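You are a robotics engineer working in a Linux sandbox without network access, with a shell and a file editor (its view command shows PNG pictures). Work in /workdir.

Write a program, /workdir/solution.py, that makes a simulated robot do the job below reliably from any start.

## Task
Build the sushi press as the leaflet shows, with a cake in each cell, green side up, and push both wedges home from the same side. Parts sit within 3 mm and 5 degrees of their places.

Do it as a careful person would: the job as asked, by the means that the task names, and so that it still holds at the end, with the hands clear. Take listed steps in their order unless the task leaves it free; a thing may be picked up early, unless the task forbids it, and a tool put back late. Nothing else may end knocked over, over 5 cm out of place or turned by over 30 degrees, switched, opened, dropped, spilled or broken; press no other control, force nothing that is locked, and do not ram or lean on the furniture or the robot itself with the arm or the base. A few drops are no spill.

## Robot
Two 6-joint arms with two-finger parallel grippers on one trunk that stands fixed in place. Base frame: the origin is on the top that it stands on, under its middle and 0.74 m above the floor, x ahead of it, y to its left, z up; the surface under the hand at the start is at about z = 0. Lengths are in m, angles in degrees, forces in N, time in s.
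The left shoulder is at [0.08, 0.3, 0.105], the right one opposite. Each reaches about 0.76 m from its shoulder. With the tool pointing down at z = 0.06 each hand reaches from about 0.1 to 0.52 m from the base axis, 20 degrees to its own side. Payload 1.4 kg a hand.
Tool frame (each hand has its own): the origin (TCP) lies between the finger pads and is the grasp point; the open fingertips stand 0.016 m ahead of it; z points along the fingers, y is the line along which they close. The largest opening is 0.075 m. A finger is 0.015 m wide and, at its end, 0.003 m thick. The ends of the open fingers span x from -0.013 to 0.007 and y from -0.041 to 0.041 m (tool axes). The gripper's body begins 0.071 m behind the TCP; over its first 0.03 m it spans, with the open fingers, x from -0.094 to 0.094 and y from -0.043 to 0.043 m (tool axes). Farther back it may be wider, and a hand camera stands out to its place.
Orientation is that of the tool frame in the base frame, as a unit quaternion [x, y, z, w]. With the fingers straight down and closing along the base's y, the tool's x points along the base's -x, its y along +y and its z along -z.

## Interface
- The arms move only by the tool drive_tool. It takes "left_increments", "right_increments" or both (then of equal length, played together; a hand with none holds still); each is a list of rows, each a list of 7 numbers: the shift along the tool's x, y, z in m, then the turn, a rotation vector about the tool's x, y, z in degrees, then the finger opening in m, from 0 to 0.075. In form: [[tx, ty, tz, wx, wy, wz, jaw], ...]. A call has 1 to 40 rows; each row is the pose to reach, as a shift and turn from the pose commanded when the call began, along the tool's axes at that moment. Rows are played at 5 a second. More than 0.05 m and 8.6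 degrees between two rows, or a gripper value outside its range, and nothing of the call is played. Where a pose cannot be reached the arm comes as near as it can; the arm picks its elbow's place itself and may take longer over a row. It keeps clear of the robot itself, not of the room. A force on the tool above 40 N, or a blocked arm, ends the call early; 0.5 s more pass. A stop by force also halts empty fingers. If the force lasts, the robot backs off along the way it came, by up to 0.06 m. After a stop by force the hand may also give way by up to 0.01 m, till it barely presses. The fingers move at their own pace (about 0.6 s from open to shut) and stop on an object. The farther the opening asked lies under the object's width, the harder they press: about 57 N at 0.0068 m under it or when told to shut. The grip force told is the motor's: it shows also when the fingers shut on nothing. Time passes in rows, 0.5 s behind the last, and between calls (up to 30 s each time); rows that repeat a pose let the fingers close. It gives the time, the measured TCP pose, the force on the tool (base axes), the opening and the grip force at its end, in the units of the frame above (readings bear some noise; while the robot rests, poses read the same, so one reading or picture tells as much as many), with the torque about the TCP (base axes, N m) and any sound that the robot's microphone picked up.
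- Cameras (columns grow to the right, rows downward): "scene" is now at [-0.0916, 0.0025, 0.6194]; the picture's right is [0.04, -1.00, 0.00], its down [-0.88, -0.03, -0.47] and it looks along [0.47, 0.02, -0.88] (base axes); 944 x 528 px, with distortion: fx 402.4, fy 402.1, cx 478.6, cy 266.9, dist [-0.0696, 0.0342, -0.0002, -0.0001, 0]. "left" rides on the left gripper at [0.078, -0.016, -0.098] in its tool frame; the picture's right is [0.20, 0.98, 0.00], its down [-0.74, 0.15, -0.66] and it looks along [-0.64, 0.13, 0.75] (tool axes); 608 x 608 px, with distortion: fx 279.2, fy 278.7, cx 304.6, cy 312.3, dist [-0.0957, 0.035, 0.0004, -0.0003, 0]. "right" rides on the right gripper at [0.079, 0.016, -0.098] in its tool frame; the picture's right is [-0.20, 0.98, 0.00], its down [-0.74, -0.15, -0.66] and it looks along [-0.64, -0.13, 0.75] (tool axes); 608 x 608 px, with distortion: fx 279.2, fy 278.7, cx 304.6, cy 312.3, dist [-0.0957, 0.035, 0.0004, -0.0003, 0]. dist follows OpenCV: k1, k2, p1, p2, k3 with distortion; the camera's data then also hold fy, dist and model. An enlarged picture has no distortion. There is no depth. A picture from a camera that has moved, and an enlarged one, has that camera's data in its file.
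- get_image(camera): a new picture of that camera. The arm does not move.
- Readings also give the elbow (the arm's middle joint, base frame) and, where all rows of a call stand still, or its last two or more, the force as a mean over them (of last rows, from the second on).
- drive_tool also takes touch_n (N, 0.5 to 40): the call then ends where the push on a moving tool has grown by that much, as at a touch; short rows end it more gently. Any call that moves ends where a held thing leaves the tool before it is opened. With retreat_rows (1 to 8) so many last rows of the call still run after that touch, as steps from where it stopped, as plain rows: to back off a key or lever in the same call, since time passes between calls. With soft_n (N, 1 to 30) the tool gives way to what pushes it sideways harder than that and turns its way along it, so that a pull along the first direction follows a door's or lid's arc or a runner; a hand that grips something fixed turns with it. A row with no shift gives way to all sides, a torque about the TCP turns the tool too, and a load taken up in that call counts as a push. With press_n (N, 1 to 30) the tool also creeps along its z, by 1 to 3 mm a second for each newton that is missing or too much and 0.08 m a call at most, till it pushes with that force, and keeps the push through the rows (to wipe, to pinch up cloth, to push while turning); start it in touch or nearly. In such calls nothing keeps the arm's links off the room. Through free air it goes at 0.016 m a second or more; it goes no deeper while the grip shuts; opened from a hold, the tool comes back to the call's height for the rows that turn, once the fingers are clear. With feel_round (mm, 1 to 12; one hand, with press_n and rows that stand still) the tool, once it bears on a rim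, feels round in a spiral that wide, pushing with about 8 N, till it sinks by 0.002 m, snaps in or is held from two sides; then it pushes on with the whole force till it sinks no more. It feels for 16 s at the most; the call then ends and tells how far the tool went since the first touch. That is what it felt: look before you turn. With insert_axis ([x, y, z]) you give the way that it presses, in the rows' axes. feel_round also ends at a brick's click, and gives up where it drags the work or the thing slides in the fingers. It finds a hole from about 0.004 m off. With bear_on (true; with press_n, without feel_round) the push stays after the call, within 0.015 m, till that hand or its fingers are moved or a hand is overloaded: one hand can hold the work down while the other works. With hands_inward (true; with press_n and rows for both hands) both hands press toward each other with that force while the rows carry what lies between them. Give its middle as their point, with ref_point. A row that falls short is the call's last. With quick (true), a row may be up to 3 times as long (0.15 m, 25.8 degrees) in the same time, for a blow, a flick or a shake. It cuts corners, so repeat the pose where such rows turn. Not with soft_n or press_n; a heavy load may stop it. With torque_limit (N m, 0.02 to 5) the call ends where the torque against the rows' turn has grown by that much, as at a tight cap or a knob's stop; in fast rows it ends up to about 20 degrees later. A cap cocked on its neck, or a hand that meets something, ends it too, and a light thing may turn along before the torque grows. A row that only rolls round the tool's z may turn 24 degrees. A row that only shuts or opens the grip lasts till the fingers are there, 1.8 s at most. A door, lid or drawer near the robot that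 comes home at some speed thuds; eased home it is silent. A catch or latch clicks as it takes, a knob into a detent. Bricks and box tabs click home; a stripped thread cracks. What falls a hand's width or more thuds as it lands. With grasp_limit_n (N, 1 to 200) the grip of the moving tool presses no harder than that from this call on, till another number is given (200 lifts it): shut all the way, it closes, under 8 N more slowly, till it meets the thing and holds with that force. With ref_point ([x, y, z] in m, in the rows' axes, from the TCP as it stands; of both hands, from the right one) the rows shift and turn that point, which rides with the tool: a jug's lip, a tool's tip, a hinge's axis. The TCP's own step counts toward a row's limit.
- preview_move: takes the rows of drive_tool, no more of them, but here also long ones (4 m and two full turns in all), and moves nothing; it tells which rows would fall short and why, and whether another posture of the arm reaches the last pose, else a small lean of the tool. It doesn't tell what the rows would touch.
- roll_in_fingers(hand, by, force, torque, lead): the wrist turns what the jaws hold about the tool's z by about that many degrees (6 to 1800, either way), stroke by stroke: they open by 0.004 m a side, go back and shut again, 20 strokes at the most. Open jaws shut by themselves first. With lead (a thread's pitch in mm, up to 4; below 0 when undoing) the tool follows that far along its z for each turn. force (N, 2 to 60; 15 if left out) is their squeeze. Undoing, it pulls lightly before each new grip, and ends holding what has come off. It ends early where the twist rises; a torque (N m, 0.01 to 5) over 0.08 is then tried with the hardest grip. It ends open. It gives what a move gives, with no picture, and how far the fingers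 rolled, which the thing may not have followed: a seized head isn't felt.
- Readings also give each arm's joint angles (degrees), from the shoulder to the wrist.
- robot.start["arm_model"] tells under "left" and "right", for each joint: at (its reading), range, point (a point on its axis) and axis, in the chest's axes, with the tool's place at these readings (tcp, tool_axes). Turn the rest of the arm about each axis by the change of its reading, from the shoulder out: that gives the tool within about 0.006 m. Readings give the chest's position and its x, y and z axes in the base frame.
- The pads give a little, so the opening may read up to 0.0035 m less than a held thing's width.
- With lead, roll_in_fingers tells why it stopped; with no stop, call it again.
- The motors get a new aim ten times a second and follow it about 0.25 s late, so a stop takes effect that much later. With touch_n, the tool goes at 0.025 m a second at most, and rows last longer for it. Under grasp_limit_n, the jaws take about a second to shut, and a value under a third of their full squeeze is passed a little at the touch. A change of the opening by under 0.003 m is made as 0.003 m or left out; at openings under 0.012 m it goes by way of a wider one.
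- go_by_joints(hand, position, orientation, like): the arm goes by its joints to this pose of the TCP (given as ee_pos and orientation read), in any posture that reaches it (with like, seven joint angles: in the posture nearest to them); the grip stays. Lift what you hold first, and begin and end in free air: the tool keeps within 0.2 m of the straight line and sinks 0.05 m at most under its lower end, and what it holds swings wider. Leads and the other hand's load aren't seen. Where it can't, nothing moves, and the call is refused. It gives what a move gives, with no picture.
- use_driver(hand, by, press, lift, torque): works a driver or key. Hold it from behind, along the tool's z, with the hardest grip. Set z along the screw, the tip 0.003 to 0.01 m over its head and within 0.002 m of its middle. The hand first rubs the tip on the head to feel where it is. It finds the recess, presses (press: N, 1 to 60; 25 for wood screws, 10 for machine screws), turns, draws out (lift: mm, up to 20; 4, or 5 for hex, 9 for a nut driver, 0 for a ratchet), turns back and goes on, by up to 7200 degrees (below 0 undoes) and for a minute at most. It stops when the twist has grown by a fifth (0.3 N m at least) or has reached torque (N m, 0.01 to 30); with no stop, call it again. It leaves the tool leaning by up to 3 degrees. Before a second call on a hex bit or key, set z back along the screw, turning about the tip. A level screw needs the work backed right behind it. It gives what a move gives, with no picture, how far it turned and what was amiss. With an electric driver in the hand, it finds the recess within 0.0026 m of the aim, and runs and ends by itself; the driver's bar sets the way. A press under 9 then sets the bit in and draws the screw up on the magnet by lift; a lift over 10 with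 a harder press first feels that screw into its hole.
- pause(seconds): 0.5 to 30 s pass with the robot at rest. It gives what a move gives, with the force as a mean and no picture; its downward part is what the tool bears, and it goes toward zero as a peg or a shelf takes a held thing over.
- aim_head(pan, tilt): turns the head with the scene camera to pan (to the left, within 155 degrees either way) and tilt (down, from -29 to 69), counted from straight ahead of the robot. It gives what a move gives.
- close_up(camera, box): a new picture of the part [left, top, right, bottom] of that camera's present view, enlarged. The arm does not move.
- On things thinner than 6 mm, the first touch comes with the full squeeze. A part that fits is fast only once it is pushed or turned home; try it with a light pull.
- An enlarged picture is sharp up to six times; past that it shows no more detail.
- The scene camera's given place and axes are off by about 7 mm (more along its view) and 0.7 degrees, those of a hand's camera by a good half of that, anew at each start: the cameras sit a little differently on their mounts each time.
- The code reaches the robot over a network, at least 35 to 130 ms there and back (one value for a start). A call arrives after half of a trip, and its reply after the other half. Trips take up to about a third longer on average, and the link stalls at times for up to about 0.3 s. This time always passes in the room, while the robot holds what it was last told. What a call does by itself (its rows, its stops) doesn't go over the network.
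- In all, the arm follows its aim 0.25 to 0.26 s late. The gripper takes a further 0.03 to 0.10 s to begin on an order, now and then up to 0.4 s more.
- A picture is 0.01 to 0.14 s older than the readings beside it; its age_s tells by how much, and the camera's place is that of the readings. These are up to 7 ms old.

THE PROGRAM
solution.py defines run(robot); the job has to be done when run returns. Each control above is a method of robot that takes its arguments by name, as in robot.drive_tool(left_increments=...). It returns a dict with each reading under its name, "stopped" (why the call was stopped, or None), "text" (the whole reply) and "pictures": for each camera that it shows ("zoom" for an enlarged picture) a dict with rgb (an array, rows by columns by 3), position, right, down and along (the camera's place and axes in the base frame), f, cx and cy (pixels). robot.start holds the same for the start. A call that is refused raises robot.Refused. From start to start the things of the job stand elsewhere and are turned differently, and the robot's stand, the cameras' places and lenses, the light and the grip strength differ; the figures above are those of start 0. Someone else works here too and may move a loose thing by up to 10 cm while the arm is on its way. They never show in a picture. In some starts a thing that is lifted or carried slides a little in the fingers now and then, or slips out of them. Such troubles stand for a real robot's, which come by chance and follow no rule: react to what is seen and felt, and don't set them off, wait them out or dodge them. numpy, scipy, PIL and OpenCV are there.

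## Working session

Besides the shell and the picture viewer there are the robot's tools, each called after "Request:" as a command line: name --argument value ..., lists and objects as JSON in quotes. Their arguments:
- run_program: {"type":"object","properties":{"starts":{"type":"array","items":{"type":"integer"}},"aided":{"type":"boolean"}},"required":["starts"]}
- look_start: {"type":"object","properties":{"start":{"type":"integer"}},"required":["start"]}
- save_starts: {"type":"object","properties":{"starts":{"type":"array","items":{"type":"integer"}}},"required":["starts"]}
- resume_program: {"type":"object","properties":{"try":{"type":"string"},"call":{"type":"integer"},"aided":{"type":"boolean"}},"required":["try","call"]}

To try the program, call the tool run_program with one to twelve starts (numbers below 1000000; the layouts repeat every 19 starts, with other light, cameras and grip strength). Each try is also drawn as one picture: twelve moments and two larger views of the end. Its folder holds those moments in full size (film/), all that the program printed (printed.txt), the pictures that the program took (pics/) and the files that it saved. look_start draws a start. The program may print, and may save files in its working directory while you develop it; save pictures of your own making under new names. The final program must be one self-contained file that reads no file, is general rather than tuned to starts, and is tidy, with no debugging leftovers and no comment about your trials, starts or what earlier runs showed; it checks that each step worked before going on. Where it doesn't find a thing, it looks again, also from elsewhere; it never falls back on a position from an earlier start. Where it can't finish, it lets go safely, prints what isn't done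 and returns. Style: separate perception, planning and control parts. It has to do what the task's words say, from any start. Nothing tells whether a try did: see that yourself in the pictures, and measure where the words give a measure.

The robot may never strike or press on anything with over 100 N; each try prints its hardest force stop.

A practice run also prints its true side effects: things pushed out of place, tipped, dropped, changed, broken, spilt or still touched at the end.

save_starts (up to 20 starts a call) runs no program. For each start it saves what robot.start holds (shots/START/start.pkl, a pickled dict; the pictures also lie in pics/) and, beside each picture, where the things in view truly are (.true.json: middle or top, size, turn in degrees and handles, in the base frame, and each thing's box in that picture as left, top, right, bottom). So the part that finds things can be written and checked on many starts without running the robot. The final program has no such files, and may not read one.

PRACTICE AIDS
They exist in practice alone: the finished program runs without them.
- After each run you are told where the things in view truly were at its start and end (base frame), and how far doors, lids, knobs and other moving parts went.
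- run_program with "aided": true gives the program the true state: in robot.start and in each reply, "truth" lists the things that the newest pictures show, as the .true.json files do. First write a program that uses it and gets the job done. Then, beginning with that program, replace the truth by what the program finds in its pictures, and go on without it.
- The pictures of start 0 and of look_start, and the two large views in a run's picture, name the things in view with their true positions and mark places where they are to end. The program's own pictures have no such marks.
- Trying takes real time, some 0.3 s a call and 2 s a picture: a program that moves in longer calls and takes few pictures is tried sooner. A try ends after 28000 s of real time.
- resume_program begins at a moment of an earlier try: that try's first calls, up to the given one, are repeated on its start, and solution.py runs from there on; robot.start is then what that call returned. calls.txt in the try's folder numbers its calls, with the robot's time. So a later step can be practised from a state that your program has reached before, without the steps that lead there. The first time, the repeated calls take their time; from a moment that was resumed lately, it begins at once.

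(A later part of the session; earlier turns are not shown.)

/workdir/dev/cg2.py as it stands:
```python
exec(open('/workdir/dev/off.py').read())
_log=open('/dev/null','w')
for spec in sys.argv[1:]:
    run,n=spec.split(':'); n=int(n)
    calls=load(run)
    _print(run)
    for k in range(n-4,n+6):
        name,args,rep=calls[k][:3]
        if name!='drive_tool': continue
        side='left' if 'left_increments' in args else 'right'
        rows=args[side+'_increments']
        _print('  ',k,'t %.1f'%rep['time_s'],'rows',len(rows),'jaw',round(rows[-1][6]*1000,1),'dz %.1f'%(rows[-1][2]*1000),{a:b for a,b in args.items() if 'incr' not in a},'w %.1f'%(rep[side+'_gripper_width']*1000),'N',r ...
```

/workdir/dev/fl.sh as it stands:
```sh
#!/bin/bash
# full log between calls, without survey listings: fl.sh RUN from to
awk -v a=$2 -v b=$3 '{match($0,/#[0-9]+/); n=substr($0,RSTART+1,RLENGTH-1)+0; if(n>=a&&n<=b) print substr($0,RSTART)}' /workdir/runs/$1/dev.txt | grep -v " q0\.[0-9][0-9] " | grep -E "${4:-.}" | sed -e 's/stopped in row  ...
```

```bash
cd /workdir && cat src/50_space.py && sed -n 60,131p src/40_kinematics.py
```

```text
# ======================================================================================
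# Planning: clearance and paths
# ======================================================================================
SIGHT = 30 * MM
CARRY_HEIGHT = 60 * MM


class Cloud:
    """Points that ride on a moving frame, the room that they need, and a ball round them."""

    def __init__(self, points, room=0.0):
        self.points, self.room = np.asarray(points, np.float32), room
        self.centre = (self.points.min(0) + self.points.max(0)) / 2
        self.radius = float(np.linalg.norm(self.points - self.centre, axis=1).max())


FINGER_CLOUDS = {sign: [Cloud(skin(shape.solids[:1], 4 * MM)), Cloud(skin(shape.solids[1:], 8 * MM), 1.5 * MM)]
                 for sign, shape in FINGERS.items()}
PALM_CLOUD, CAMERA_CLOUD = Cloud(skin(PALM.solids, 12 * MM), 3 * MM), Cloud(skin(CAMERA_BODY.solids, 8 * MM), 4 * MM)
LINK_CLOUDS = {k: Cloud(skin(shape.solids, 25 * MM), 6 * MM) for k, shape in LINKS.items() if k >= 2}


class Space:
    """Obstacles as convex solids. Gaps are measured to their faces' planes, so they err on the safe side."""

    def __init__(self, nodes):
        most = max(node.shape.planes.shape[1] for node in nodes)
        stack = []
        for node in nodes:
            planes = node.shape.planes @ inverse(node.T)
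            stack.append(np.concatenate([planes] + [planes[:, :1]] * (most - planes.shape[1]), 1))
        self.planes = np.concatenate(stack).transpose(1, 0, 2).astype(np.float32)

    def gap(self, clouds):
        """The least gap to clouds given as (pose, cloud), up to SIGHT."""
        centres = np.array([T[:3, :3] @ cloud.centre + T[:3, 3] for T, cloud in clouds], np.float32)
        rough = (self.planes[..., :3] @ centres.T + self.planes[..., 3:]).max(0)
        least = SIGHT
        for (T, cloud), gaps in zip(clouds, rough.T):
            near = np.nonzero(gaps < cloud.radius + cloud.room + least)[0]
            if len(near):
                planes = self.planes[:, near] @ T.astype(np.float32)
                least = min(least, float((planes[..., :3] @ cloud.points.T + planes[..., 3:]).max(0).min()) - cloud.room)
        return least


def hand_frames(T, jaw, mount):
    """Poses of the two fingers, the palm and the camera."""
    return T @ shift(y=jaw / 2), T @ shift(y=-jaw / 2), T, T @ mount


def hand_nodes(T, jaw, mount):
    return [Node(*pair) for pair in zip(hand_frames(T, jaw, mount), (FINGERS[1], FINGERS[-1], PALM, CAMERA_BODY))]


def hand_clouds(T, jaw, mount):
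    plus, minus, palm, camera = hand_frames(T, jaw, mount)
    return ([(plus, c) for c in FINGER_CLOUDS[1]] + [(minus, c) for c in FINGER_CLOUDS[-1]]
            + [(palm, PALM_CLOUD), (camera, CAMERA_CLOUD)])


def lowest(clouds):
    return min(float((cloud.points @ T[2, :3]).min() + T[2, 3]) for T, cloud in clouds)


OWN_LINKS = {k: Space([Node(np.eye(4), LINKS[k])]) for k in (0, 1)}
OWN_LINKS[2] = Space([Node(np.eye(4), Shape([block((-40, 190), both(45), (0, 95))]))])


class Mover:
    """One arm, with its jaws at some opening and perhaps a load, among obstacles."""

    def __init__(self, calibration, space, jaw, load=None):
        self.calibration, self.space, self.jaw, self.load = calibration, space, jaw, load
        self.mount = calibration.mount()

    def clouds(self, T):
        carried = [(T @ self.load[0], self.load[1])] if self.load else []
        return hand_clouds(T, self.jaw, self.mount) + carried

    def measure(self, q):
        """The least gap to the obstacles, to the arm itself, and the height of the hand's lowest point."""
        links = self.calibration.links(q)
        clouds = self.clouds(links[-1])
        gap = self.space.gap(clouds + [(links[k], cloud) for k, cloud in LINK_CLOUDS.items()])
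        own = SIGHT
        for k, space in OWN_LINKS.items():
            back = inverse(links[k])
            own = min(own, space.gap([(back @ T, cloud) for T, cloud in clouds]))
        return gap, own, lowest(clouds)

    def gap(self, q):
        if joint_margin(q) < 0.5 * DEG:
            return -1.0
        gap, own, _ = self.measure(q)
        return min(gap, own + 1 * MM)

    def is_free(self, q, margin):
        if joint_margin(q) < 1.5 * DEG:
            return False
        gap, own, height = self.measure(q)
        return gap >= margin and own >= 4 * MM and height >= CARRY_HEIGHT

    def straight(self, A, B, step=8 * MM):
        """Joint angles along the tool's straight way; None where that leaves the arm's range."""
        qs = self.calibration.rough_joints(np.array([A] + line(A, B, step, 3 * DEG)))
        if joint_margin(qs).min() < 0.5 * DEG or np.abs(np.diff(qs, axis=0)).max() > 15 * DEG:
            return None
        return qs

    def way_out(self, q, margin):
        """A short straight way from a tight spot into free air, as joint angles; None if there is none."""
        if self.is_free(q, margin):
            return [q]
        T = self.calibration.links(q)[-1]
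        home = unit((ARM_FOOT[self.calibration.side] - T[:3, 3]) * (1, 1, 0))
        tight = min(self.gap(q) - 0.7 * MM, 4 * MM)
        options = [(up + 0.8 * abs(back) + 0.9 * abs(front) + 0.0012 * lean, up, back, front, lean)
                   for up in (0, 0.015, 0.03, 0.05, 0.075, 0.1) for back in (0, 0.03, 0.07, 0.12, -0.04)
                   for front in (0, 0.04, 0.09) for lean in (0, 12, 25)]
        for _, up, back, front, lean in sorted(options)[1:]:
            end = pose(T[:3, 3] + up * Z + back * home - front * X, rotation(np.cross(Z, home) * lean * DEG) @ T[:3, :3])
            if self.is_free(self.calibration.rough_joints(end), margin):
                qs = self.straight(T, end)
                if qs is not None and all(self.gap(step) >= tight for step in qs[1:]):
                    return [q] + list(qs[1:])
        return None

    def sweeps_free(self, a, b, margin):
        count = math.ceil(travel(a, b) / (1.6 * margin))
        order = sorted(range(1, count), key=lambda i: -(i & -i))
        return all(self.is_free(a + (b - a) * i / count, margin) for i in order)

    def connect(self, a, b, margin, tries=400):
        """A path between two free postures: straight in the joints, else by two random trees; shortened."""
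        if self.sweeps_free(a, b, margin):
            return [a, b]
        rng = np.random.default_rng(1)
        trees = [[(a, None)], [(b, None)]]
        for attempt in range(tries):
            grown, other = trees[attempt % 2], trees[1 - attempt % 2]
            width = min(1.0, 0.3 + attempt / 60) * np.array([25, 30, 30, 35, 30, 40]) * DEG
            goal = np.clip(a + (b - a) * rng.random() + rng.normal(size=6) * width - np.array([0, 12, 0, 10, 0, 0]) * DEG,
                           JOINT_LOW + 3 * DEG, JOINT_HIGH - 3 * DEG)
            near = min(grown, key=lambda node: travel(node[0], goal))
            goal = near[0] + (goal - near[0]) * min(1.0, 0.25 / travel(near[0], goal))
            if not (self.is_free(goal, margin) and self.sweeps_free(near[0], goal, margin)):
                continue
            grown.append((goal, near))
            for mate in sorted(other, key=lambda node: travel(node[0], goal))[:2]:
                if self.sweeps_free(goal, mate[0], margin):
                    path = branch(grown[-1])[::-1] + branch(mate)
                    return self.shorten(path if attempt % 2 == 0 else path[::-1], margin, rng)
        return None

    def shorten(self, path, margin, rng):
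        for _ in range(25):
            i, j = sorted(rng.choice(len(path) - 1, 2, replace=False))
            a, b = (path[k] + (path[k + 1] - path[k]) * rng.random() for k in (i, j))
            if self.sweeps_free(a, b, margin):
                path = path[:i + 1] + [a, b] + path[j + 1:]
        return path

    def path(self, a, b, margins):
        """Joint angles from one posture to another, out of and into tight spots; None if no way is found."""
        for margin in margins:
            leave, enter = self.way_out(a, margin), self.way_out(b, margin)
            middle = leave and enter and self.connect(leave[-1], enter[-1], margin)
            if middle:
                return leave[:-1] + middle + enter[-2::-1]
        return None

    def viewpoints(self, target, reaches, hiders, count):
        """Free postures in which the hand's camera sees a point, above the fingers in its picture."""
        rng = np.random.default_rng(2)
        angles = rng.uniform((-180, 125, -180), (180, 178, 180), (3000, 3))
        cameras = np.tile(np.eye(4), (len(angles), 1, 1))
        cameras[:, :3, :3] = Rotation.from_euler('ZYZ', angles, degrees=True).as_matrix()
        cameras[:, :3, 3] = target - cameras[:, :3, 2] * rng.uniform(*reaches, (len(angles), 1))
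        qs = self.calibration.rough_joints(cameras @ turn(X, -20 * DEG) @ inverse(self.mount))
        fit = joint_margin(qs) > 6 * DEG
        return list(itertools.islice((q for q, T in zip(qs[fit], cameras[fit])
                                      if in_sight(T[:3, 3], target[None], hiders, 0.0)[0] and self.is_free(q, 26 * MM)), count))


def travel(a, b):
    """About how far the hand's farthest point goes between two postures."""
    return float(np.linalg.norm((b - a) * (0.5, 0.45, 0.4, 0.27, 0.2, 0.16))) + 1e-9


def branch(node):
    return [node[0]] + (branch(node[1]) if node[1] else [])


    def __init__(self, side, mount):
        self.side, self.told_mount = side, mount
        self.state, self.covariance = np.zeros(21), np.diag(self.DEVIATIONS ** 2)
        self.rest, self.rest_at = np.zeros(6), np.zeros(6)

    def _foot(self, state):
        return pose(ARM_FOOT[self.side]) @ from_twist(state[6:12]) @ pose(-ARM_FOOT[self.side])

    def _loads(self, q):
        links = link_poses(self.side, q)
        outward = links[0][:3, 0]
        return np.array([sum(9.81 * mass * (apply(links[k], centre) - links[j][:3, 3]) @ outward
                             for k, centre, mass in self.MASSES if k >= j) for j in (1, 2, 3)]) - (5, 5, 0)

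    def _model(self, q, state, loads):
        return self._foot(state) @ tool_pose(self.side, q + state[:6] + np.r_[0, state[18:] * loads, 0, 0])

    def mount(self):
        return self.told_mount @ from_twist(self.state[self.MOUNT])

    def tool(self, q):
        """The true tool pose. What the model left unexplained at the last picture counts near that posture."""
        near = math.exp(-(np.linalg.norm(q - self.rest_at) / (25 * DEG)) ** 2)
        return self._model(q, self.state, self._loads(q)) @ from_twist(near * self.rest)

    def links(self, q):
        foot = self._foot(self.state)
        return [foot @ T for T in link_poses(self.side, q + self.state[:6])]

    def rough_joints(self, T):
        return joint_angles(self.side, inverse(self._foot(self.state)) @ T) - self.state[:6]

    def joints(self, T):
        q = goal = self.rough_joints(T)
        for _ in range(2):
            if np.isfinite(q).all():
                q = q + np.nan_to_num(goal - self.rough_joints(self.tool(q)))
        return q

    def _camera(self, q):
        """The camera's pose by the model, its derivative by the state, and its covariance."""
        loads = self._loads(q)

        def at(state):
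            return self._model(q, state, loads) @ self.told_mount @ from_twist(state[self.MOUNT])
        C = at(self.state)
        H = np.column_stack([to_twist(inverse(C) @ at(self.state + 1e-5 * e)) / 1e-5 for e in np.eye(21)])
        return C, H, H @ self.covariance @ H.T + spread(0.8, 0.2)

    def expected_camera(self, q):
        C, _, S = self._camera(q)
        return C, S

    def learn(self, q, camera, covariance):
        """Takes in the camera's pose and covariance as fitted with the expected camera for a prior."""
        C, H, S = self._camera(q)
        gain = self.covariance @ H.T @ np.linalg.inv(S)
        self.state = self.state + gain @ to_twist(inverse(C) @ camera)
        self.covariance = self.covariance - gain @ (S - covariance) @ gain.T + np.diag((0.02 * self.DEVIATIONS) ** 2)
        self.pin(q, camera)

    def pin(self, q, camera):
        self.rest_at = q
        self.rest = to_twist(inverse(self._model(q, self.state, self._loads(q))) @ camera @ inverse(self.mount()))

    def learn_mount(self, mount, covariance):
        H = np.eye(21)[self.MOUNT]
        gain = self.covariance @ H.T @ np.linalg.inv(H @ self.covariance @ H.T + covariance)
        self.state = self.state + gain @ to_twist(inverse(self.mount()) @ mount)
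        self.covariance = self.covariance - gain @ H @ self.covariance
```

```bash
cd /workdir && dev/fl.sh 029_start1 261 292; python3 dev/cg2.py 029_start1:276 029_start1:284 | cut -c1-110; grep -n "PICK\|!!\|PUT" runs/029_start4/dev.txt | grep -A30 "PICK middle cake" | cut -c14-130 | head -30
```

```text
#261 press right True 0.64/895 cam moved [0.2 -0.4 -0.8 -0. 0.2 -0.1]
#261 seated True 0.21/159 [0.3 0.6 -1.1] TRUE [0. -1. 0.2] 1.3 deg err [-0.1 -2.4 -1.3] yaw 90/-90 tilt 1/0
#261 PICK left cake right w50 tilt 15 cam-low jaw 62 g1.6 c0.0 at [213.9 47.3 29.9] 
#265 loose cake True 0.20/405 moved [0.1 0.6 0.2 -0.2 -0.3 -0.2] cam [0.1 -0.7 -0.2 -0.2 0.2 0.2] err [-1.2 -2.5 -0.2] yaw 142/142 tilt 0/0
#267 drive right 5 [6. 0.3 24.2] T5.0 F [0.1 0.1 0.8] w 62.4 
#267 feel_to left 2.1 [0.8 0.7 1.8] 0.3 deg
#268 drive right 2 [1. -0.1 4.1] T5.0 F [0.6 3.4 -0.2] w 62.4 
#268 feel_to left 0.7 [0.3 -0.5 0.2] 0.3 deg
#270 shut 2.0 w 46.9 N 2.8
#273 shut 2.0 w 49.2 N 2.4
#276 shut 2.0 w 49.5 N 2.2
#279 shut 2.0 w 49.2 N 3.1
#282 shut 2.0 w 49.5 N 2.3
#284 held True 0.48/270 moved [0.5 0.4 0.1 -0.2 0. -0.6] w 49.5 err [-1. -2.8 0.4] yaw 142/142 tilt 0/0
#285 check True 0.59/344 [0. 0. 0. 0. 0. 0.]
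#285 PUT right w50 tilt 15 cam-low jaw 60 g0.0 c1.2 drop 0.028 at [323.5 64.3 86.9]
#287 drive right 29 [-85. 81.6 -6.6] {} F [-1. -0.4 0.1] w 25.1 stopped in row 26 (right hand): the held thing left the tool; the comm 
#288 !! left cake: the cake has slipped from the fingers.
#291 find again False [313.6 61.3 104. ] err [8.6 4.3 23. ] yaw -96/-103 tilt 1/0
029_start1
   272 t 591.8 rows 1 jaw 0.0 dz 0.0 {'grasp_limit_n': 2.0} w 49.2 N 1.5 None
   273 t 592.6 rows 1 jaw 0.0 dz 0.0 {'grasp_limit_n': 2.0} w 49.2 N 2.4 None
   274 t 593.6 rows 1 jaw 56.0 dz 0.0 {} w 56.1 N 0.0 None
   275 t 594.9 rows 1 jaw 0.0 dz 0.0 {'grasp_limit_n': 2.0} w 49.8 N 3.1 None
   276 t 595.7 rows 1 jaw 0.0 dz 0.0 {'grasp_limit_n': 2.0} w 49.5 N 2.2 None
   277 t 596.7 rows 1 jaw 56.0 dz 0.0 {} w 55.4 N 0.0 None
   278 t 598.0 rows 1 jaw 0.0 dz 0.0 {'grasp_limit_n': 2.0} w 48.8 N 2.5 None
   279 t 598.8 rows 1 jaw 0.0 dz 0.0 {'grasp_limit_n': 2.0} w 49.2 N 3.1 None
   280 t 599.8 rows 1 jaw 56.0 dz 0.0 {} w 56.1 N 0.0 None
   281 t 601.0 rows 1 jaw 0.0 dz 0.0 {'grasp_limit_n': 2.0} w 49.5 N 2.2 None
029_start1
   280 t 599.8 rows 1 jaw 56.0 dz 0.0 {} w 56.1 N 0.0 None
   281 t 601.0 rows 1 jaw 0.0 dz 0.0 {'grasp_limit_n': 2.0} w 49.5 N 2.2 None
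   282 t 601.9 rows 1 jaw 0.0 dz 0.0 {'grasp_limit_n': 2.0} w 49.5 N 2.3 None
   283 t 603.1 rows 3 jaw 0.0 dz -15.0 {} w 49.5 N 2.2 None
   286 t 608.3 rows 5 jaw 0.0 dz -46.7 {} w 49.5 N 2.3 None
   287 t 614.9 rows 29 jaw 0.0 dz -6.6 {} w 25.1 N 0.1 stopped in row 26 (right hand): the held thing left the
   288 t 615.9 rows 1 jaw 0.0 dz 0.0 {} w 11.2 N 0.1 None
   289 t 617.6 rows 5 jaw 0.0 dz -49.3 {} w 0.0 N 6.2 None
 #225 PICK middle cake right w45 tilt 15 cam-low jaw 63 g1.8 c0.0 drop None at [ 504.8 -176.9   34.1] 
 #241 PUT right w45 tilt 15 cam-low jaw 55 g0.0 c1.1 drop 0.028 at [386.6   1.6  87.5]
 #253 PICK left cake right w50 tilt 15 cam-low jaw 68 g2.1 c0.0 drop None at [ 239.5 -470.9   33. ] 
 #268 PUT right w50 tilt 15 cam-low jaw 60 g0.0 c0.6 drop 0.025 at [387.9  56.5  87.2]
 #281 PUT right w50 tilt 13 cam-low jaw 66 g0.0 c0.0 drop None at [160.4  -1.5  36.7]
 #289 PICK left cake left w50 tilt 15 cam-low jaw 68 g2.1 c0.0 drop None at [254.8  -2.3  32.9] 
 #309 PUT left w50 tilt 15 cam-low jaw 60 g0.0 c0.7 drop 0.028 at [388.2  58.8  89.4]
 #318 !! The left cake stuck short of its place.
 #320 PUT left w50 tilt 1  jaw 60 g0.0 c2.5 drop 0.031 at [387.9  56.3  86.2]
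 #328 !! The left cake stuck short of its place.
 #330 PUT left w50 tilt 20 cam-low jaw 60 g0.0 c1.0 drop 0.028 at [388.1  59.2  88.2]
 #343 !! The left cake stuck short of its place.
 #345 PUT left w50 tilt 10 cam-low jaw 60 g0.0 c1.4 drop 0.031 at [388.   57.7  88.4]
 #353 !! The left cake stuck short of its place.
 #355 PUT left w50 tilt 3  jaw 60 g0.0 c3.6 drop 0.031 at [388.2  60.   85.1]
 #369 PICK right cake right w50 tilt 15 cam-low jaw 68 g2.1 c0.0 drop None at [160.6  -3.1  33. ] 
 #397 PUT right w50 tilt 15 cam-low jaw 60 g0.0 c0.7 drop 0.028 at [384.6 -55.7  89.5]
 #418 !! The right cake does not sit in its place.
 #418 PICK right cake None None
 #418 !! right cake: no cake can be taken.
 #425 PICK right cake None None
 #425 !! right cake: no cake can be taken.
 #430 PICK right cake None None
 #430 !! right cake: no cake can be taken.
 #435 PICK right cake None None
 #435 !! right cake: no cake can be taken.
 #440 PICK right cake None None
 #440 !! right cake: no cake can be taken.
 #445 PICK right cake None None
 #445 !! right cake: no cake can be taken.
```

```bash
cd /workdir && for s in 1 3 4; do echo start $s; dev/fl.sh 029_start$s 0 9999 'shut 2.0|n.: 2.0|PICK.*cake [lr]' | sed 's/ tilt.*jaw/ jaw/; s/ g[0-9].*//; s/ shut 2.0 w//' | tr '\n' ' ' | sed 's/#[0-9]* PICK/\n&/g' | cut -c1-220; echo; done; dev/fl.sh 029_start4 309 345
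```

```text
start 1

#222 PICK middle cake right w45 jaw 63 #234 41.9 N 1.5 #237 41.3 N 1.8 #240 41.6 N 1.5 #243 40.9 N 2.2 #246 41.3 N 1.7 
#261 PICK left cake right w50 jaw 62 #270 46.9 N 2.8 #273 49.2 N 2.4 #276 49.5 N 2.2 #279 49.2 N 3.1 #282 49.5 N 2.3 

start 3

#206 PICK middle cake right w45 jaw 63 #219 40.0 N 2.3 
#243 PICK left cake right w50 jaw 68 #252 45.6 N 1.3 #256 41.8 N 4.4 
#274 PICK right cake right w50 jaw 68 #283 46.5 N 0.9 #287 43.4 N 3.2 

start 4

#225 PICK middle cake right w45 jaw 63 #238 40.1 N 2.3 
#253 PICK left cake right w50 jaw 68 #262 45.6 N 2.0 #265 44.4 N 2.1 
#289 PICK left cake left w50 jaw 68 #306 41.8 N 4.6 
#369 PICK right cake right w50 jaw 68 #382 47.8 N 2.1 #385 49.1 N 3.1 #388 49.5 N 2.3 #391 47.8 N 1.6 #394 49.5 N 2.4 

#309 check True 0.66/146 [0. 0. 0. 0. 0. 0.]
#309 PUT left w50 tilt 15 cam-low jaw 60 g0.0 c0.7 drop 0.028 at [388.2 58.8 89.4]
#315 held True 0.49/155 moved [0.2 0.2 -0.4 -0. -0.9 -0.6] w 41.8 err [3.9 0.5 0.5] yaw 89/-92 tilt 1/0
#315 press left True 0.56/669 cam moved [0.8 0. 0.5 0.2 -0.4 -0.3]
#316 drive left 2 [-0.4 -0.2 -0.1] T8.0 F [2.9 -2. 0.9] w 41.8 
#316 feel_to left 1.2 [-0.6 -0.4 -0.9] 0.2 deg
#317 drive left 3 [3.3 -0.2 12. ] T5.0 F [0.8 -0.7 -0.6] w 41.8 
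#317 feel_to left 0.7 [-0.2 -0.3 -0.5] 0.3 deg
#318 held True 0.52/124 moved [0. -0.1 -5.6 0.6 -14.2 0.4] w 41.8 err [3.8 -0.4 6. ] yaw 88/-92 tilt 15/1
#318 !! The left cake stuck short of its place.
#320 check True 0.66/2235 [0. 0. 0. 0. 0. 0.]
#320 PUT left w50 tilt 1 jaw 60 g0.0 c2.5 drop 0.031 at [387.9 56.3 86.2]
#324 held True 0.54/208 moved [-0.3 -0.3 0.7 -0.1 0.6 0.4] w 41.8 err [3.2 -2.7 4.5] yaw 88/-92 tilt 0/14
#324 press left True 0.52/582 cam moved [0.7 -0.9 0.4 -0.2 -0.2 -0.4]
#325 drive left 2 [0.3 0.1 -1.5] T8.0 F [3.9 -3.9 0.1] w 41.8 
#325 feel_to left 1.5 [-0.3 -1.1 -1. ] 0.3 deg
#326 drive left 3 [0.4 -0.2 12.4] T5.0 F [-1.1 0.7 -1. ] w 41.8 STOP3
#327 drive left 2 [1.1 0.4 0.9] T8.0 F [1.9 -2.2 2.2] w 41.8 
#327 feel_to left 1.0 [-0.2 -0.4 0.9] 0.2 deg
#328 held True 0.57/246 moved [1.7 0.2 4. -0.5 19.7 -0.3] w 41.8 err [4.5 1.7 -0.8] yaw 89/-91 tilt 19/20
#328 !! The left cake stuck short of its place.
#330 check True 0.65/2115 [0. 0. 0. 0. 0. 0.]
#330 PUT left w50 tilt 20 cam-low jaw 60 g0.0 c1.0 drop 0.028 at [388.1 59.2 88.2]
#334 held True 0.41/99 moved [9.4 0.3 3.5 -0.1 33.9 0.4] w 41.8 err [5.2 14.1 -6.5] yaw 88/-92 tilt 34/1
#334 press left True 0.48/912 cam moved [-0.8 1.4 0.4 0.2 -0.2 0. ]
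#335 drive left 13 [-0.3 0.2 -8.5] T8.0 F [2. -0.4 -0.4] w 41.8 
#335 feel_to left 1.7 [-0.1 1.3 -1.1] 0.6 deg
#336 held True 0.56/135 moved [-4.7 -0.1 -9. 0.4 -32.5 -0.4] w 41.8 err [4. 2.7 -0.6] yaw 88/-91 tilt 32/33
#336 press left True 0.46/546 cam moved [-0.3 0.5 0.5 0.3 -0.2 0.1]
#337 drive left 12 [4.9 0.1 8.3] T8.0 F [-1.9 1.3 -1.3] w 41.8 
#337 feel_to left 1.2 [-0.5 -0.4 1. ] 0.4 deg
#338 held True 0.47/131 moved [-0.2 -0.2 0. -0.2 -0.4 0.3] w 41.8 err [2.9 0.1 0. ] yaw 88/-92 tilt 1/2
#338 press left True 0.59/759 cam moved [0.6 0.1 -1. 0.1 0.1 -0.2]
#339 drive left 2 [-0.7 -0.3 0.8] T8.0 F [-1.7 1.8 -1.1] w 41.8 
#339 feel_to left 0.8 [0. -0.7 0.3] 0.3 deg
#340 drive left 3 [4.8 -0.3 11.6] T5.0 F [0.6 0.5 0.5] w 41.8 
#340 feel_to left 0.8 [-0.8 -0.1 0.1] 0.4 deg
#341 held True 0.54/111 moved [0.2 0. -0.3 0.3 -0.1 0. ] w 41.8 err [3.5 2.1 0.8] yaw 88/-92 tilt 1/1
#342 drive left 2 [1.9 -0.1 5.4] T5.0 F [0.7 -0.5 -0.5] w 41.8 
#342 feel_to left 1.0 [-0.3 -0.1 1. ] 0.3 deg
#343 held True 0.51/115 moved [-1.8 0.1 -2.3 0.2 -11.2 -0.5] w 41.8 err [2.9 -0.7 3.4] yaw 88/-91 tilt 11/1
#343 !! The left cake stuck short of its place.
#345 check True 0.66/2232 [0. 0. 0. 0. 0. 0.]
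#345 PUT left w50 tilt 10 cam-low jaw 60 g0.0 c1.4 drop 0.031 at [388. 57.7 88.4]
```

```bash
cd /workdir && wc -l src/*.py && cat src/70_job.py
```

```text
    96 src/10_geometry.py
   131 src/20_solids.py
    43 src/22_robot_shapes.py
   108 src/24_shapes.py
   411 src/30_vision.py
   228 src/32_search.py
   117 src/34_world.py
   131 src/40_kinematics.py
   194 src/50_space.py
    99 src/52_grips.py
   305 src/54_routes.py
   177 src/60_arms.py
   291 src/62_eyes.py
   437 src/70_job.py
  2768 total

# ======================================================================================
# Control: the job
# ======================================================================================
FOLDED = np.array([0, 0, 0, 70, 0, 0]) * DEG
GROPING = (0, 0, 2.5, -2.5, 5, -5)
MOVES_PER_SLOT, PUSHES = 10, 4


class Job:
    """Builds the press slot by slot, and looks after each step whether it worked."""

    def __init__(self, robot):
        self.rig, self.world = Rig(robot), World()
        self.arms = {side: Arm(self.rig, side) for side in SIDES}
        self.calibrations = {side: arm.calibration for side, arm in self.arms.items()}
        self.eyes = Eyes(self.rig, self.arms, self.world)

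    # ---------------------------------------------------------------- getting about
    def mover(self, arm):
        others = [node for other in self.arms.values() if other is not arm for node in other.nodes()]
        return arm.mover(Space(self.world.obstacles(without=arm.held) + others))

    def travel(self, arm, q):
        margins = (10 * MM, 5 * MM) if arm.calibrated else (24 * MM, 14 * MM)
        path = self.mover(arm).path(arm.q, q, margins)
        if path is None:
            raise Trouble(f'no free way for the {arm.side} arm')
        arm.follow(path)

    def park(self, arm):
        if travel(arm.q, PARKED[arm.side]) > 30 * MM:
            self.travel(arm, PARKED[arm.side])

    def use(self, side):
        """Gets the other arm out of the way and this one ready."""
        arm = self.arms[side]
        for other in self.arms.values():
            if other is not arm:
                self.park(other)
        if not arm.calibrated:
            self.calibrate(arm)
        return arm

    def calibrate(self, arm):
        """Looks at the press from postures that tell most about where the arm truly is."""
        base, good = self.world.base, 0
        arm.set_jaw(WIDEST)
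        postures = self.mover(arm).viewpoints(base.T[:3, 3] + 0.04 * Z, (0.2, 0.32), [], 60)
        while good < 5:
            if len(postures) < 8 - good:
                raise Trouble(f'the {arm.side} camera does not make out the press')
            gains = [np.linalg.slogdet(arm.calibration.expected_camera(q)[1])[1] - 2 * travel(arm.q, q) for q in postures]
            self.travel(arm, postures.pop(int(np.argmax(gains))))
            view = self.eyes.hand_view(arm, base.corners() if good > 1 else None, 10 * MM)
            good += self.eyes.fit_press(arm, [view])
        arm.calibrated = True

    # ---------------------------------------------------------------- finding things
    def prepare(self):
        for arm in self.arms.values():
            arm.follow([arm.q, FOLDED, PARKED[arm.side]])
        pan = self.rig.readings['head pan, tilt'][0]
        for change in (0, 15, -15, 35, -35):
            self.eyes.aim_head(pan + change)
            wide = self.eyes.find_base()
            if wide:
                self.sweep(self.eyes.survey(wide))
                return
        raise Trouble('the base of the press is not to be seen')

    def survey(self, kind):
        for arm in self.arms.values():
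            self.park(arm)
        self.sweep(self.eyes.survey(), kind)

    def sweep(self, wide, needed=None):
        """Searches with the hands' cameras for missing parts where the scene camera could not see; for a needed kind, everywhere."""
        grid = np.stack(np.meshgrid(*[np.arange(*span, 0.02) for span in self.world.zone()], [0.02], indexing='ij'), -1)[:, :, 0]
        spots = grid.reshape(-1, 3)
        weights = np.where(wide.inside(wide.project(spots), 10) & wide.unhidden(spots, self.world.bodies), 1.0, 8.0)
        weights[(spots[:, 0] < 0.04) | ~in_sight(spots.mean(0) + 100 * Z, spots, self.world.obstacles()[1:], 0.0)] = 0.0
        if self.world.lost_at is not None:
            weights *= 1 + 30 * (np.linalg.norm((spots - self.world.lost_at)[:, :2], axis=1) < 0.06)
        for _ in range(14):
            urgent = needed and self.lacks(needed)
            if not self.world.missing(RESTS) or self.holder() or not (urgent or (weights > 1).sum() > 12):
                return
            target = spots[(ndimage.gaussian_filter(weights.reshape(grid.shape[:2]), 3).ravel() * (weights > 0)).argmax()]
            weights[np.linalg.norm(spots - target, axis=1) < 0.05] = 0.0
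            arm = self.use('left' if target[1] > 0 else 'right')
            if self.turn_camera_to(arm, target):
                view = self.eyes.search_missing(arm)
                near = np.linalg.norm(spots - arm.camera.T[:3, 3], axis=1) < 0.42
                weights[near & view.inside(view.project(spots), 50) & view.unhidden(spots, self.world.bodies)] = 0.0

    def lacks(self, kind):
        """Whether no part of that kind is known to lie about, or one of them has been lost."""
        lost = self.world.lost_at is not None and self.world.missing([kind])
        return bool(lost) or not any(body.kind == kind for body in self.world.loose())

    def turn_camera_to(self, arm, target, without=None):
        """Takes the hand to a new place from which its camera sees a point; False if there is none."""
        self.back_off(arm)
        arm.set_jaw(WIDEST)
        postures = self.mover(arm).viewpoints(target, (0.17, 0.3), self.world.obstacles(without)[1:], 12)
        postures = [q for q in postures if travel(arm.q, q) > 60 * MM]
        if postures:
            self.travel(arm, min(postures, key=lambda q: travel(arm.q, q)))
        return bool(postures)

    # ---------------------------------------------------------------- taking a part
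    def pick(self, slot):
        choice = choose_part(self.world, self.calibrations, slot)
        if choice is None:
            raise Trouble(f'no {slot.kind} can be taken')
        router, visit = choice
        arm, body = self.use(visit.side), router.body
        self.hover(arm, visit.T, visit)
        if not self.eyes.fit_loose(arm, body):
            self.eyes.find_again(arm, body)
            return
        if slot.has_taken(self.world.base, body):
            self.world.seat(slot, body)
            slot.visit = visit
            return
        planned, visit = visit, router.take(arm.side, visit.grip, body.T)
        if visit is None or np.greater(distance(visit.T, planned.T), (9 * MM, 12 * DEG)).any():
            return
        self.grasp(arm, body, visit)

    def back_off(self, arm):
        way = self.mover(arm).way_out(arm.q, 20 * MM)
        if way:
            arm.follow(way)

    def grasp(self, arm, body, visit):
        grip = visit.grip
        arm.jaw = visit.jaw
        body.failed_grips += (grip.T,)
        arm.slide(moved(visit.T, visit.away))
        arm.feel_to(moved(visit.T, 4 * MM * unit(visit.away)), LIGHT_TOUCH)
        if arm.feel_to(visit.T, LIGHT_TOUCH) > 3 * MM:
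            arm.slide(moved(visit.T, visit.away))
            raise Trouble(f'the fingers met something on their way to the {body.kind}')
        if body.kind == 'cake':
            arm.shut_softly(grip.width)
        else:
            arm.set_jaw(0.0, grasp_limit_n=SQUEEZE)
        if not least_width(body.kind, grip.width) < arm.width() < grip.width + 3 * MM:
            arm.set_jaw(max(visit.jaw, min(arm.width() + 6 * MM, WIDEST)))
            arm.slide(moved(visit.T, visit.away))
            raise Trouble(f'the fingers did not close on the {body.kind} as they should')
        arm.take_hold(body, grip)
        height = body.middle()[2]
        arm.slide(moved(arm.tool(), FIRST_LIFT * Z))
        seen = self.eyes.fit_held(arm, [self.eyes.hand_view(arm, body.corners(), 10 * MM)])
        if body.middle()[2] < height + FIRST_LIFT / 2:
            self.release(arm, visit)
            raise Trouble(f'the {body.kind} did not come up with the fingers')
        body.failed_grips = body.failed_grips[:-1]
        if seen and body.kind != 'cake' and not grip.askew.any():
            self.eyes.learn_from_grip(arm, grip)

    # ---------------------------------------------------------------- putting it down
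    def put(self, arm, slot):
        if not self.eyes.check_press():
            raise Trouble('the press is not where it was')
        router = Router(self.world, self.calibrations, arm.held, slot)
        visit = router.next_visit(arm.side, arm.grip())
        if visit is None:
            raise Trouble(f'no place for the {arm.held.kind} as it is held')
        if visit.drop is None:
            self.set_down(arm, visit)
        else:
            self.insert(arm, slot, router, visit)

    def carry_to(self, arm, part):
        self.travel(arm, arm.calibration.joints(part @ arm.grip().T))

    def look_at_held(self, arm, *points):
        """Fits the held part anew and gives the hand's view. The bar's ends show only in the scene camera."""
        views = [self.eyes.hand_view(arm, np.vstack([arm.held.corners(), *points]), 15 * MM)]
        if arm.held.kind == 'bar':
            views.append(self.eyes.scene_view(arm.held.corners(), 15 * MM))
        self.eyes.fit_held(arm, views)
        return views[0]

    def release(self, arm, visit):
        arm.let_go(visit.jaw)
        if arm.slide(moved(arm.tool(), visit.away)):
            raise Trouble('the opened hand is caught')

    def set_down(self, arm, visit):
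        body = arm.held
        self.carry_to(arm, moved(visit.part, 25 * MM * Z))
        self.look_at_held(arm)
        arm.slide(moved(visit.part, 12 * MM * Z) @ arm.grip().T)
        arm.feel_to(moved(visit.part, -3 * MM * Z) @ arm.grip().T, LIGHT_TOUCH)
        self.release(arm, visit)
        body.T = self.world.ground().resting_prior(body, 1, 1).mean
        body.rested += (body.T,)

    def insert(self, arm, slot, router, visit):
        body, base = arm.held, self.world.base
        home = inverse(base.T) @ moved(visit.part, -visit.drop * router.way)

        def part_at(out):
            return base.T @ moved(home, out * slot.way)
        self.carry_to(arm, part_at(slot.clear))
        self.align(arm, part_at(slot.clear), part_at(0))
        visit = router.seat(arm.side, arm.grip())
        if visit is None or distance(visit.part, part_at(0))[1] > 1:
            return
        mouth = slot.entry + 5 * MM
        if slot.clear > mouth + 10 * MM:
            arm.feel_to(part_at(mouth) @ arm.grip().T, LIGHT_TOUCH)
            self.align(arm, part_at(mouth), part_at(0))
        for attempt, aside in enumerate(GROPING[:1] if body.kind == 'cake' else GROPING):
            unsure = aside * (0.6 if body.kind == 'wedge' else 1) * MM * unit(np.cross(arm.tool()[:3, 1], router.way))
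            if attempt:
                arm.slide(part_at(mouth) @ arm.grip().T)
                self.eyes.check_press()
                self.align(arm, moved(part_at(mouth), unsure), part_at(0))
            if body.kind == 'wedge':
                entered = self.thread(arm, moved(part_at(slot.entry - 8 * MM), unsure), part_at(visit.drop))
            elif body.kind == 'cake':
                entered = all(self.lower_cake(arm, part_at(out)) for out in (slot.entry - 4.5 * MM, visit.drop))
            else:
                entered = self.lower(arm, moved(part_at(visit.drop), unsure), not visit.drop)
            if entered:
                self.release(arm, visit)
                self.world.seat(slot, body)
                slot.visit = visit
                self.confirm(arm, slot)
                return
            print(f'The {slot.name} stuck short of its place.')
        arm.slide(moved(arm.tool(), (part_at(slot.clear) - body.T)[:3, 3]))

    def lower(self, arm, part, to_rest):
        """Lowers the held part to a pose, and a little beyond if it is to come to rest there; False if it sticks."""
        beyond = 1.5 * MM * to_rest
        force = LIGHT_TOUCH if arm.held.kind in ('cake', 'lid') else FIRM_TOUCH
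        arm.feel_to(moved(part, -beyond * Z) @ arm.grip().T, force)
        return arm.held.T[2, 3] - part[2, 3] < 2.5 * MM

    def thread(self, arm, begun, home):
        """Puts a wedge's tip into its post and pushes it on; False if the tip missed. The light press yields to a miss unfelt."""
        arm.feel_to(begun @ arm.grip().T, LIGHT_TOUCH)
        seen = self.eyes.fit_pushed_press(arm, self.look_at_held(arm, apply(home, arm.held.shape.corners)))
        if not seen or (inverse(arm.held.T) @ begun)[1, 3] > 4.5 * MM:
            return False
        arm.feel_to(home @ arm.grip().T, LIGHT_TOUCH)
        return True

    def lower_cake(self, arm, part):
        """Lowers a cake to a pose; False if it met something. It then turns in the light grip, mostly unfelt."""
        reached, before = self.lower(arm, part, False), arm.held.corners()
        self.look_at_held(arm)
        return reached and np.linalg.norm(arm.held.corners() - before, axis=1).max() < 3.5 * MM

    def align(self, arm, part, home):
        """Brings the held part to a pose by the press, as the hand's camera sees them both."""
        corners = arm.held.shape.corners
        for _ in range(4):
            view = self.look_at_held(arm, apply(home, corners))
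            if not self.eyes.fit_press(arm, [view]) and not self.eyes.fit_press(arm, [self.eyes.hand_view(arm)]):
                raise Trouble('the press does not show where it should')
            error = np.linalg.norm(arm.held.corners() - apply(part, corners), axis=1).max()
            if error > 0.6 * MM:
                arm.feel_to(part @ arm.grip().T, FIRM_TOUCH)
            if error < 2.5 * MM:
                return

    def inspect(self, arm, slot):
        """Fits a part that was let go in its slot, if need be also from elsewhere; False if it doesn't show."""
        body, seen = slot.body, False
        for attempt in range(3):
            self.world.seat(slot, body)
            if not attempt or self.turn_camera_to(arm, body.middle() + body.shape.centre[2] * Z, body):
                seen = self.eyes.fit_seated(arm, slot, slot.visit.drop or 0.0)
            if seen and (attempt or slot.has_taken(self.world.base, body)):
                break
        return seen

    def confirm(self, arm, slot):
        """Looks whether the part has gone into its place; if not, it counts as loose again."""
        body, seen = slot.body, self.inspect(arm, slot)
        if seen and slot.has_taken(self.world.base, body):
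            if body.kind != 'wedge':
                self.world.seat(slot, body)
            return True
        print(f'The {slot.name} does not sit in its place.')
        slot.body = None
        body.ride_on(None)
        if not seen:
            self.world.forget(body)
        return False

    # ---------------------------------------------------------------- the wedges
    def drive_home(self, slot):
        """Looks at a wedge in its post and pushes it to its depth; True if it was there already."""
        base, further, visit = self.world.base, 0.0, wedge_squeeze(self.world, self.calibrations, slot)
        arm = self.use(visit.side)
        self.hover(arm, visit.T, visit)
        for push in range(PUSHES):
            if not self.confirm(arm, slot):
                return False
            if slot.holds(base, slot.body):
                return push == 0
            depth = slot.offset(base, slot.body)[0][1]
            further -= np.clip(depth / 2, -1 * MM, 1 * MM) * bool(push)
            if depth > PLAY['wedge'][0][1] * MM:
                self.draw_back(self.use(slot.visit.side), slot)
            visit = wedge_squeeze(self.world, self.calibrations, slot, further)
            arm = self.use(visit.side)
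            self.squeeze_in(arm, slot, visit)
        self.confirm(arm, slot)
        return False

    def squeeze_in(self, arm, slot, visit):
        behind = min(0.0, slot.offset(self.world.base, slot.body)[0][1] + 9 * MM) * visit.part[:3, 1]
        self.hover(arm, moved(visit.T, behind), visit)
        self.eyes.fit_press(arm, [self.eyes.hand_view(arm, slot.body.corners(), 60 * MM)], without=slot.body)
        if arm.feel_to(moved(visit.T, behind), LIGHT_TOUCH) < 4 * MM:
            arm.slide(visit.T)
            for jaw in visit.grip.width + np.array([12, 8, 4, 0]) * MM:
                arm.set_jaw(jaw, grasp_limit_n=GENTLE_SQUEEZE)
            arm.set_jaw(visit.jaw)
        arm.slide(moved(arm.tool(), visit.away))
        self.eyes.check_press()

    def draw_back(self, arm, slot):
        """Takes a wedge that has gone too deep by the head again, and leaves it short of its place."""
        body, visit = slot.body, slot.visit
        taking, way = body.T @ shift(y=-3 * MM) @ visit.grip.T, slot.offset(self.world.base, body)[0][1] + slot.drops[0]
        self.hover(arm, taking, visit)
        arm.feel_to(taking, LIGHT_TOUCH)
        arm.set_jaw(0.0, grasp_limit_n=GENTLE_SQUEEZE)
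        if abs(arm.width() - visit.grip.width) < 2 * MM:
            arm.slide(moved(arm.tool(), -way * body.T[:3, 1]))
            body.T = body.T @ shift(y=-way)
        arm.set_jaw(visit.jaw)
        arm.slide(moved(arm.tool(), visit.away))

    def hover(self, arm, T, visit):
        """Brings the hand, opened as for the visit, to where it would set out for a pose."""
        if abs(arm.jaw - visit.jaw) > 1 * MM:
            self.back_off(arm)
            arm.set_jaw(visit.jaw)
        if distance(arm.tool(), moved(T, visit.away))[0] > 20 * MM or distance(arm.tool(), T)[1] > 10 * DEG:
            self.travel(arm, arm.calibration.joints(moved(T, visit.away)))
        else:
            arm.slide(moved(T, visit.away))

    # ---------------------------------------------------------------- the whole
    def holder(self):
        return next((arm for arm in self.arms.values() if arm.held), None)

    def recover(self, slot):
        """Finds out anew where things are after something went wrong."""
        for arm in self.arms.values():
            if arm.has_lost_hold():
                body = arm.part_with()
                self.back_off(arm)
                arm.set_jaw(WIDEST)
                self.eyes.find_again(arm, body)
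        self.survey(slot.kind)
        if not self.holder() and self.lacks(slot.kind):
            raise Trouble(f'a {slot.kind} is not to be found')

    def fill(self, slot):
        troubled = False
        for _ in range(MOVES_PER_SLOT):
            try:
                if troubled or (not self.holder() and self.lacks(slot.kind)):
                    self.recover(slot)
                troubled = False
                if self.holder():
                    self.put(self.holder(), slot)
                else:
                    self.pick(slot)
            except Trouble as trouble:
                print(f'{slot.name}: {trouble}.')
                troubled = True
            if slot.body:
                self.world.lost_at = None
                return True
        return False

    def build(self):
        """Fills the slots in their order. Work on one wedge can loosen the other, so they are seen to in turn."""
        self.prepare()
        wedges = [slot for slot in self.world.slots if slot.kind == 'wedge']
        for round_ in range(1, 2 * PUSHES):
            if not all(slot.body or self.fill(slot) for slot in self.world.slots):
                return
            try:
                if self.drive_home(wedges[round_ % 2]) and round_ > 1 and not self.world.unfinished():
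                    return
            except Trouble as trouble:
                print(f'Pushing a wedge home: {trouble}.')

    def unload(self, arm):
        """Lays the held part on the table or, if no place is found there, on whatever is under it."""
        slot = next(slot for slot in self.world.slots if slot.kind == arm.held.kind)
        visit = Router(self.world, self.calibrations, arm.held, slot).relay(arm.side, arm.grip())[1]
        if visit:
            self.set_down(arm, visit)
        else:
            arm.feel_to(moved(arm.tool(), -arm.held.corners()[:, 2].min() * Z), LIGHT_TOUCH)
            arm.let_go(min(arm.width() + 10 * MM, WIDEST))

    def leave(self):
        """Empties both hands and takes them clear."""
        for arm in sorted(self.arms.values(), key=lambda arm: arm.held is None):
            for _ in range(3):
                try:
                    if arm.has_lost_hold():
                        arm.part_with()
                    if arm.held:
                        self.unload(arm)
                    self.park(arm)
                    break
                except Trouble as trouble:
                    print(f'Clearing the {arm.side} hand: {trouble}.')


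def run(robot):
    job = Job(robot)
    try:
        job.build()
    except Trouble as trouble:
        print(f'Giving up: {trouble}.')
    job.leave()
    undone = [slot.name for slot in job.world.unfinished()]
    print('Not in place: ' + ', '.join(undone) + '.' if undone else 'The press is built.')
```

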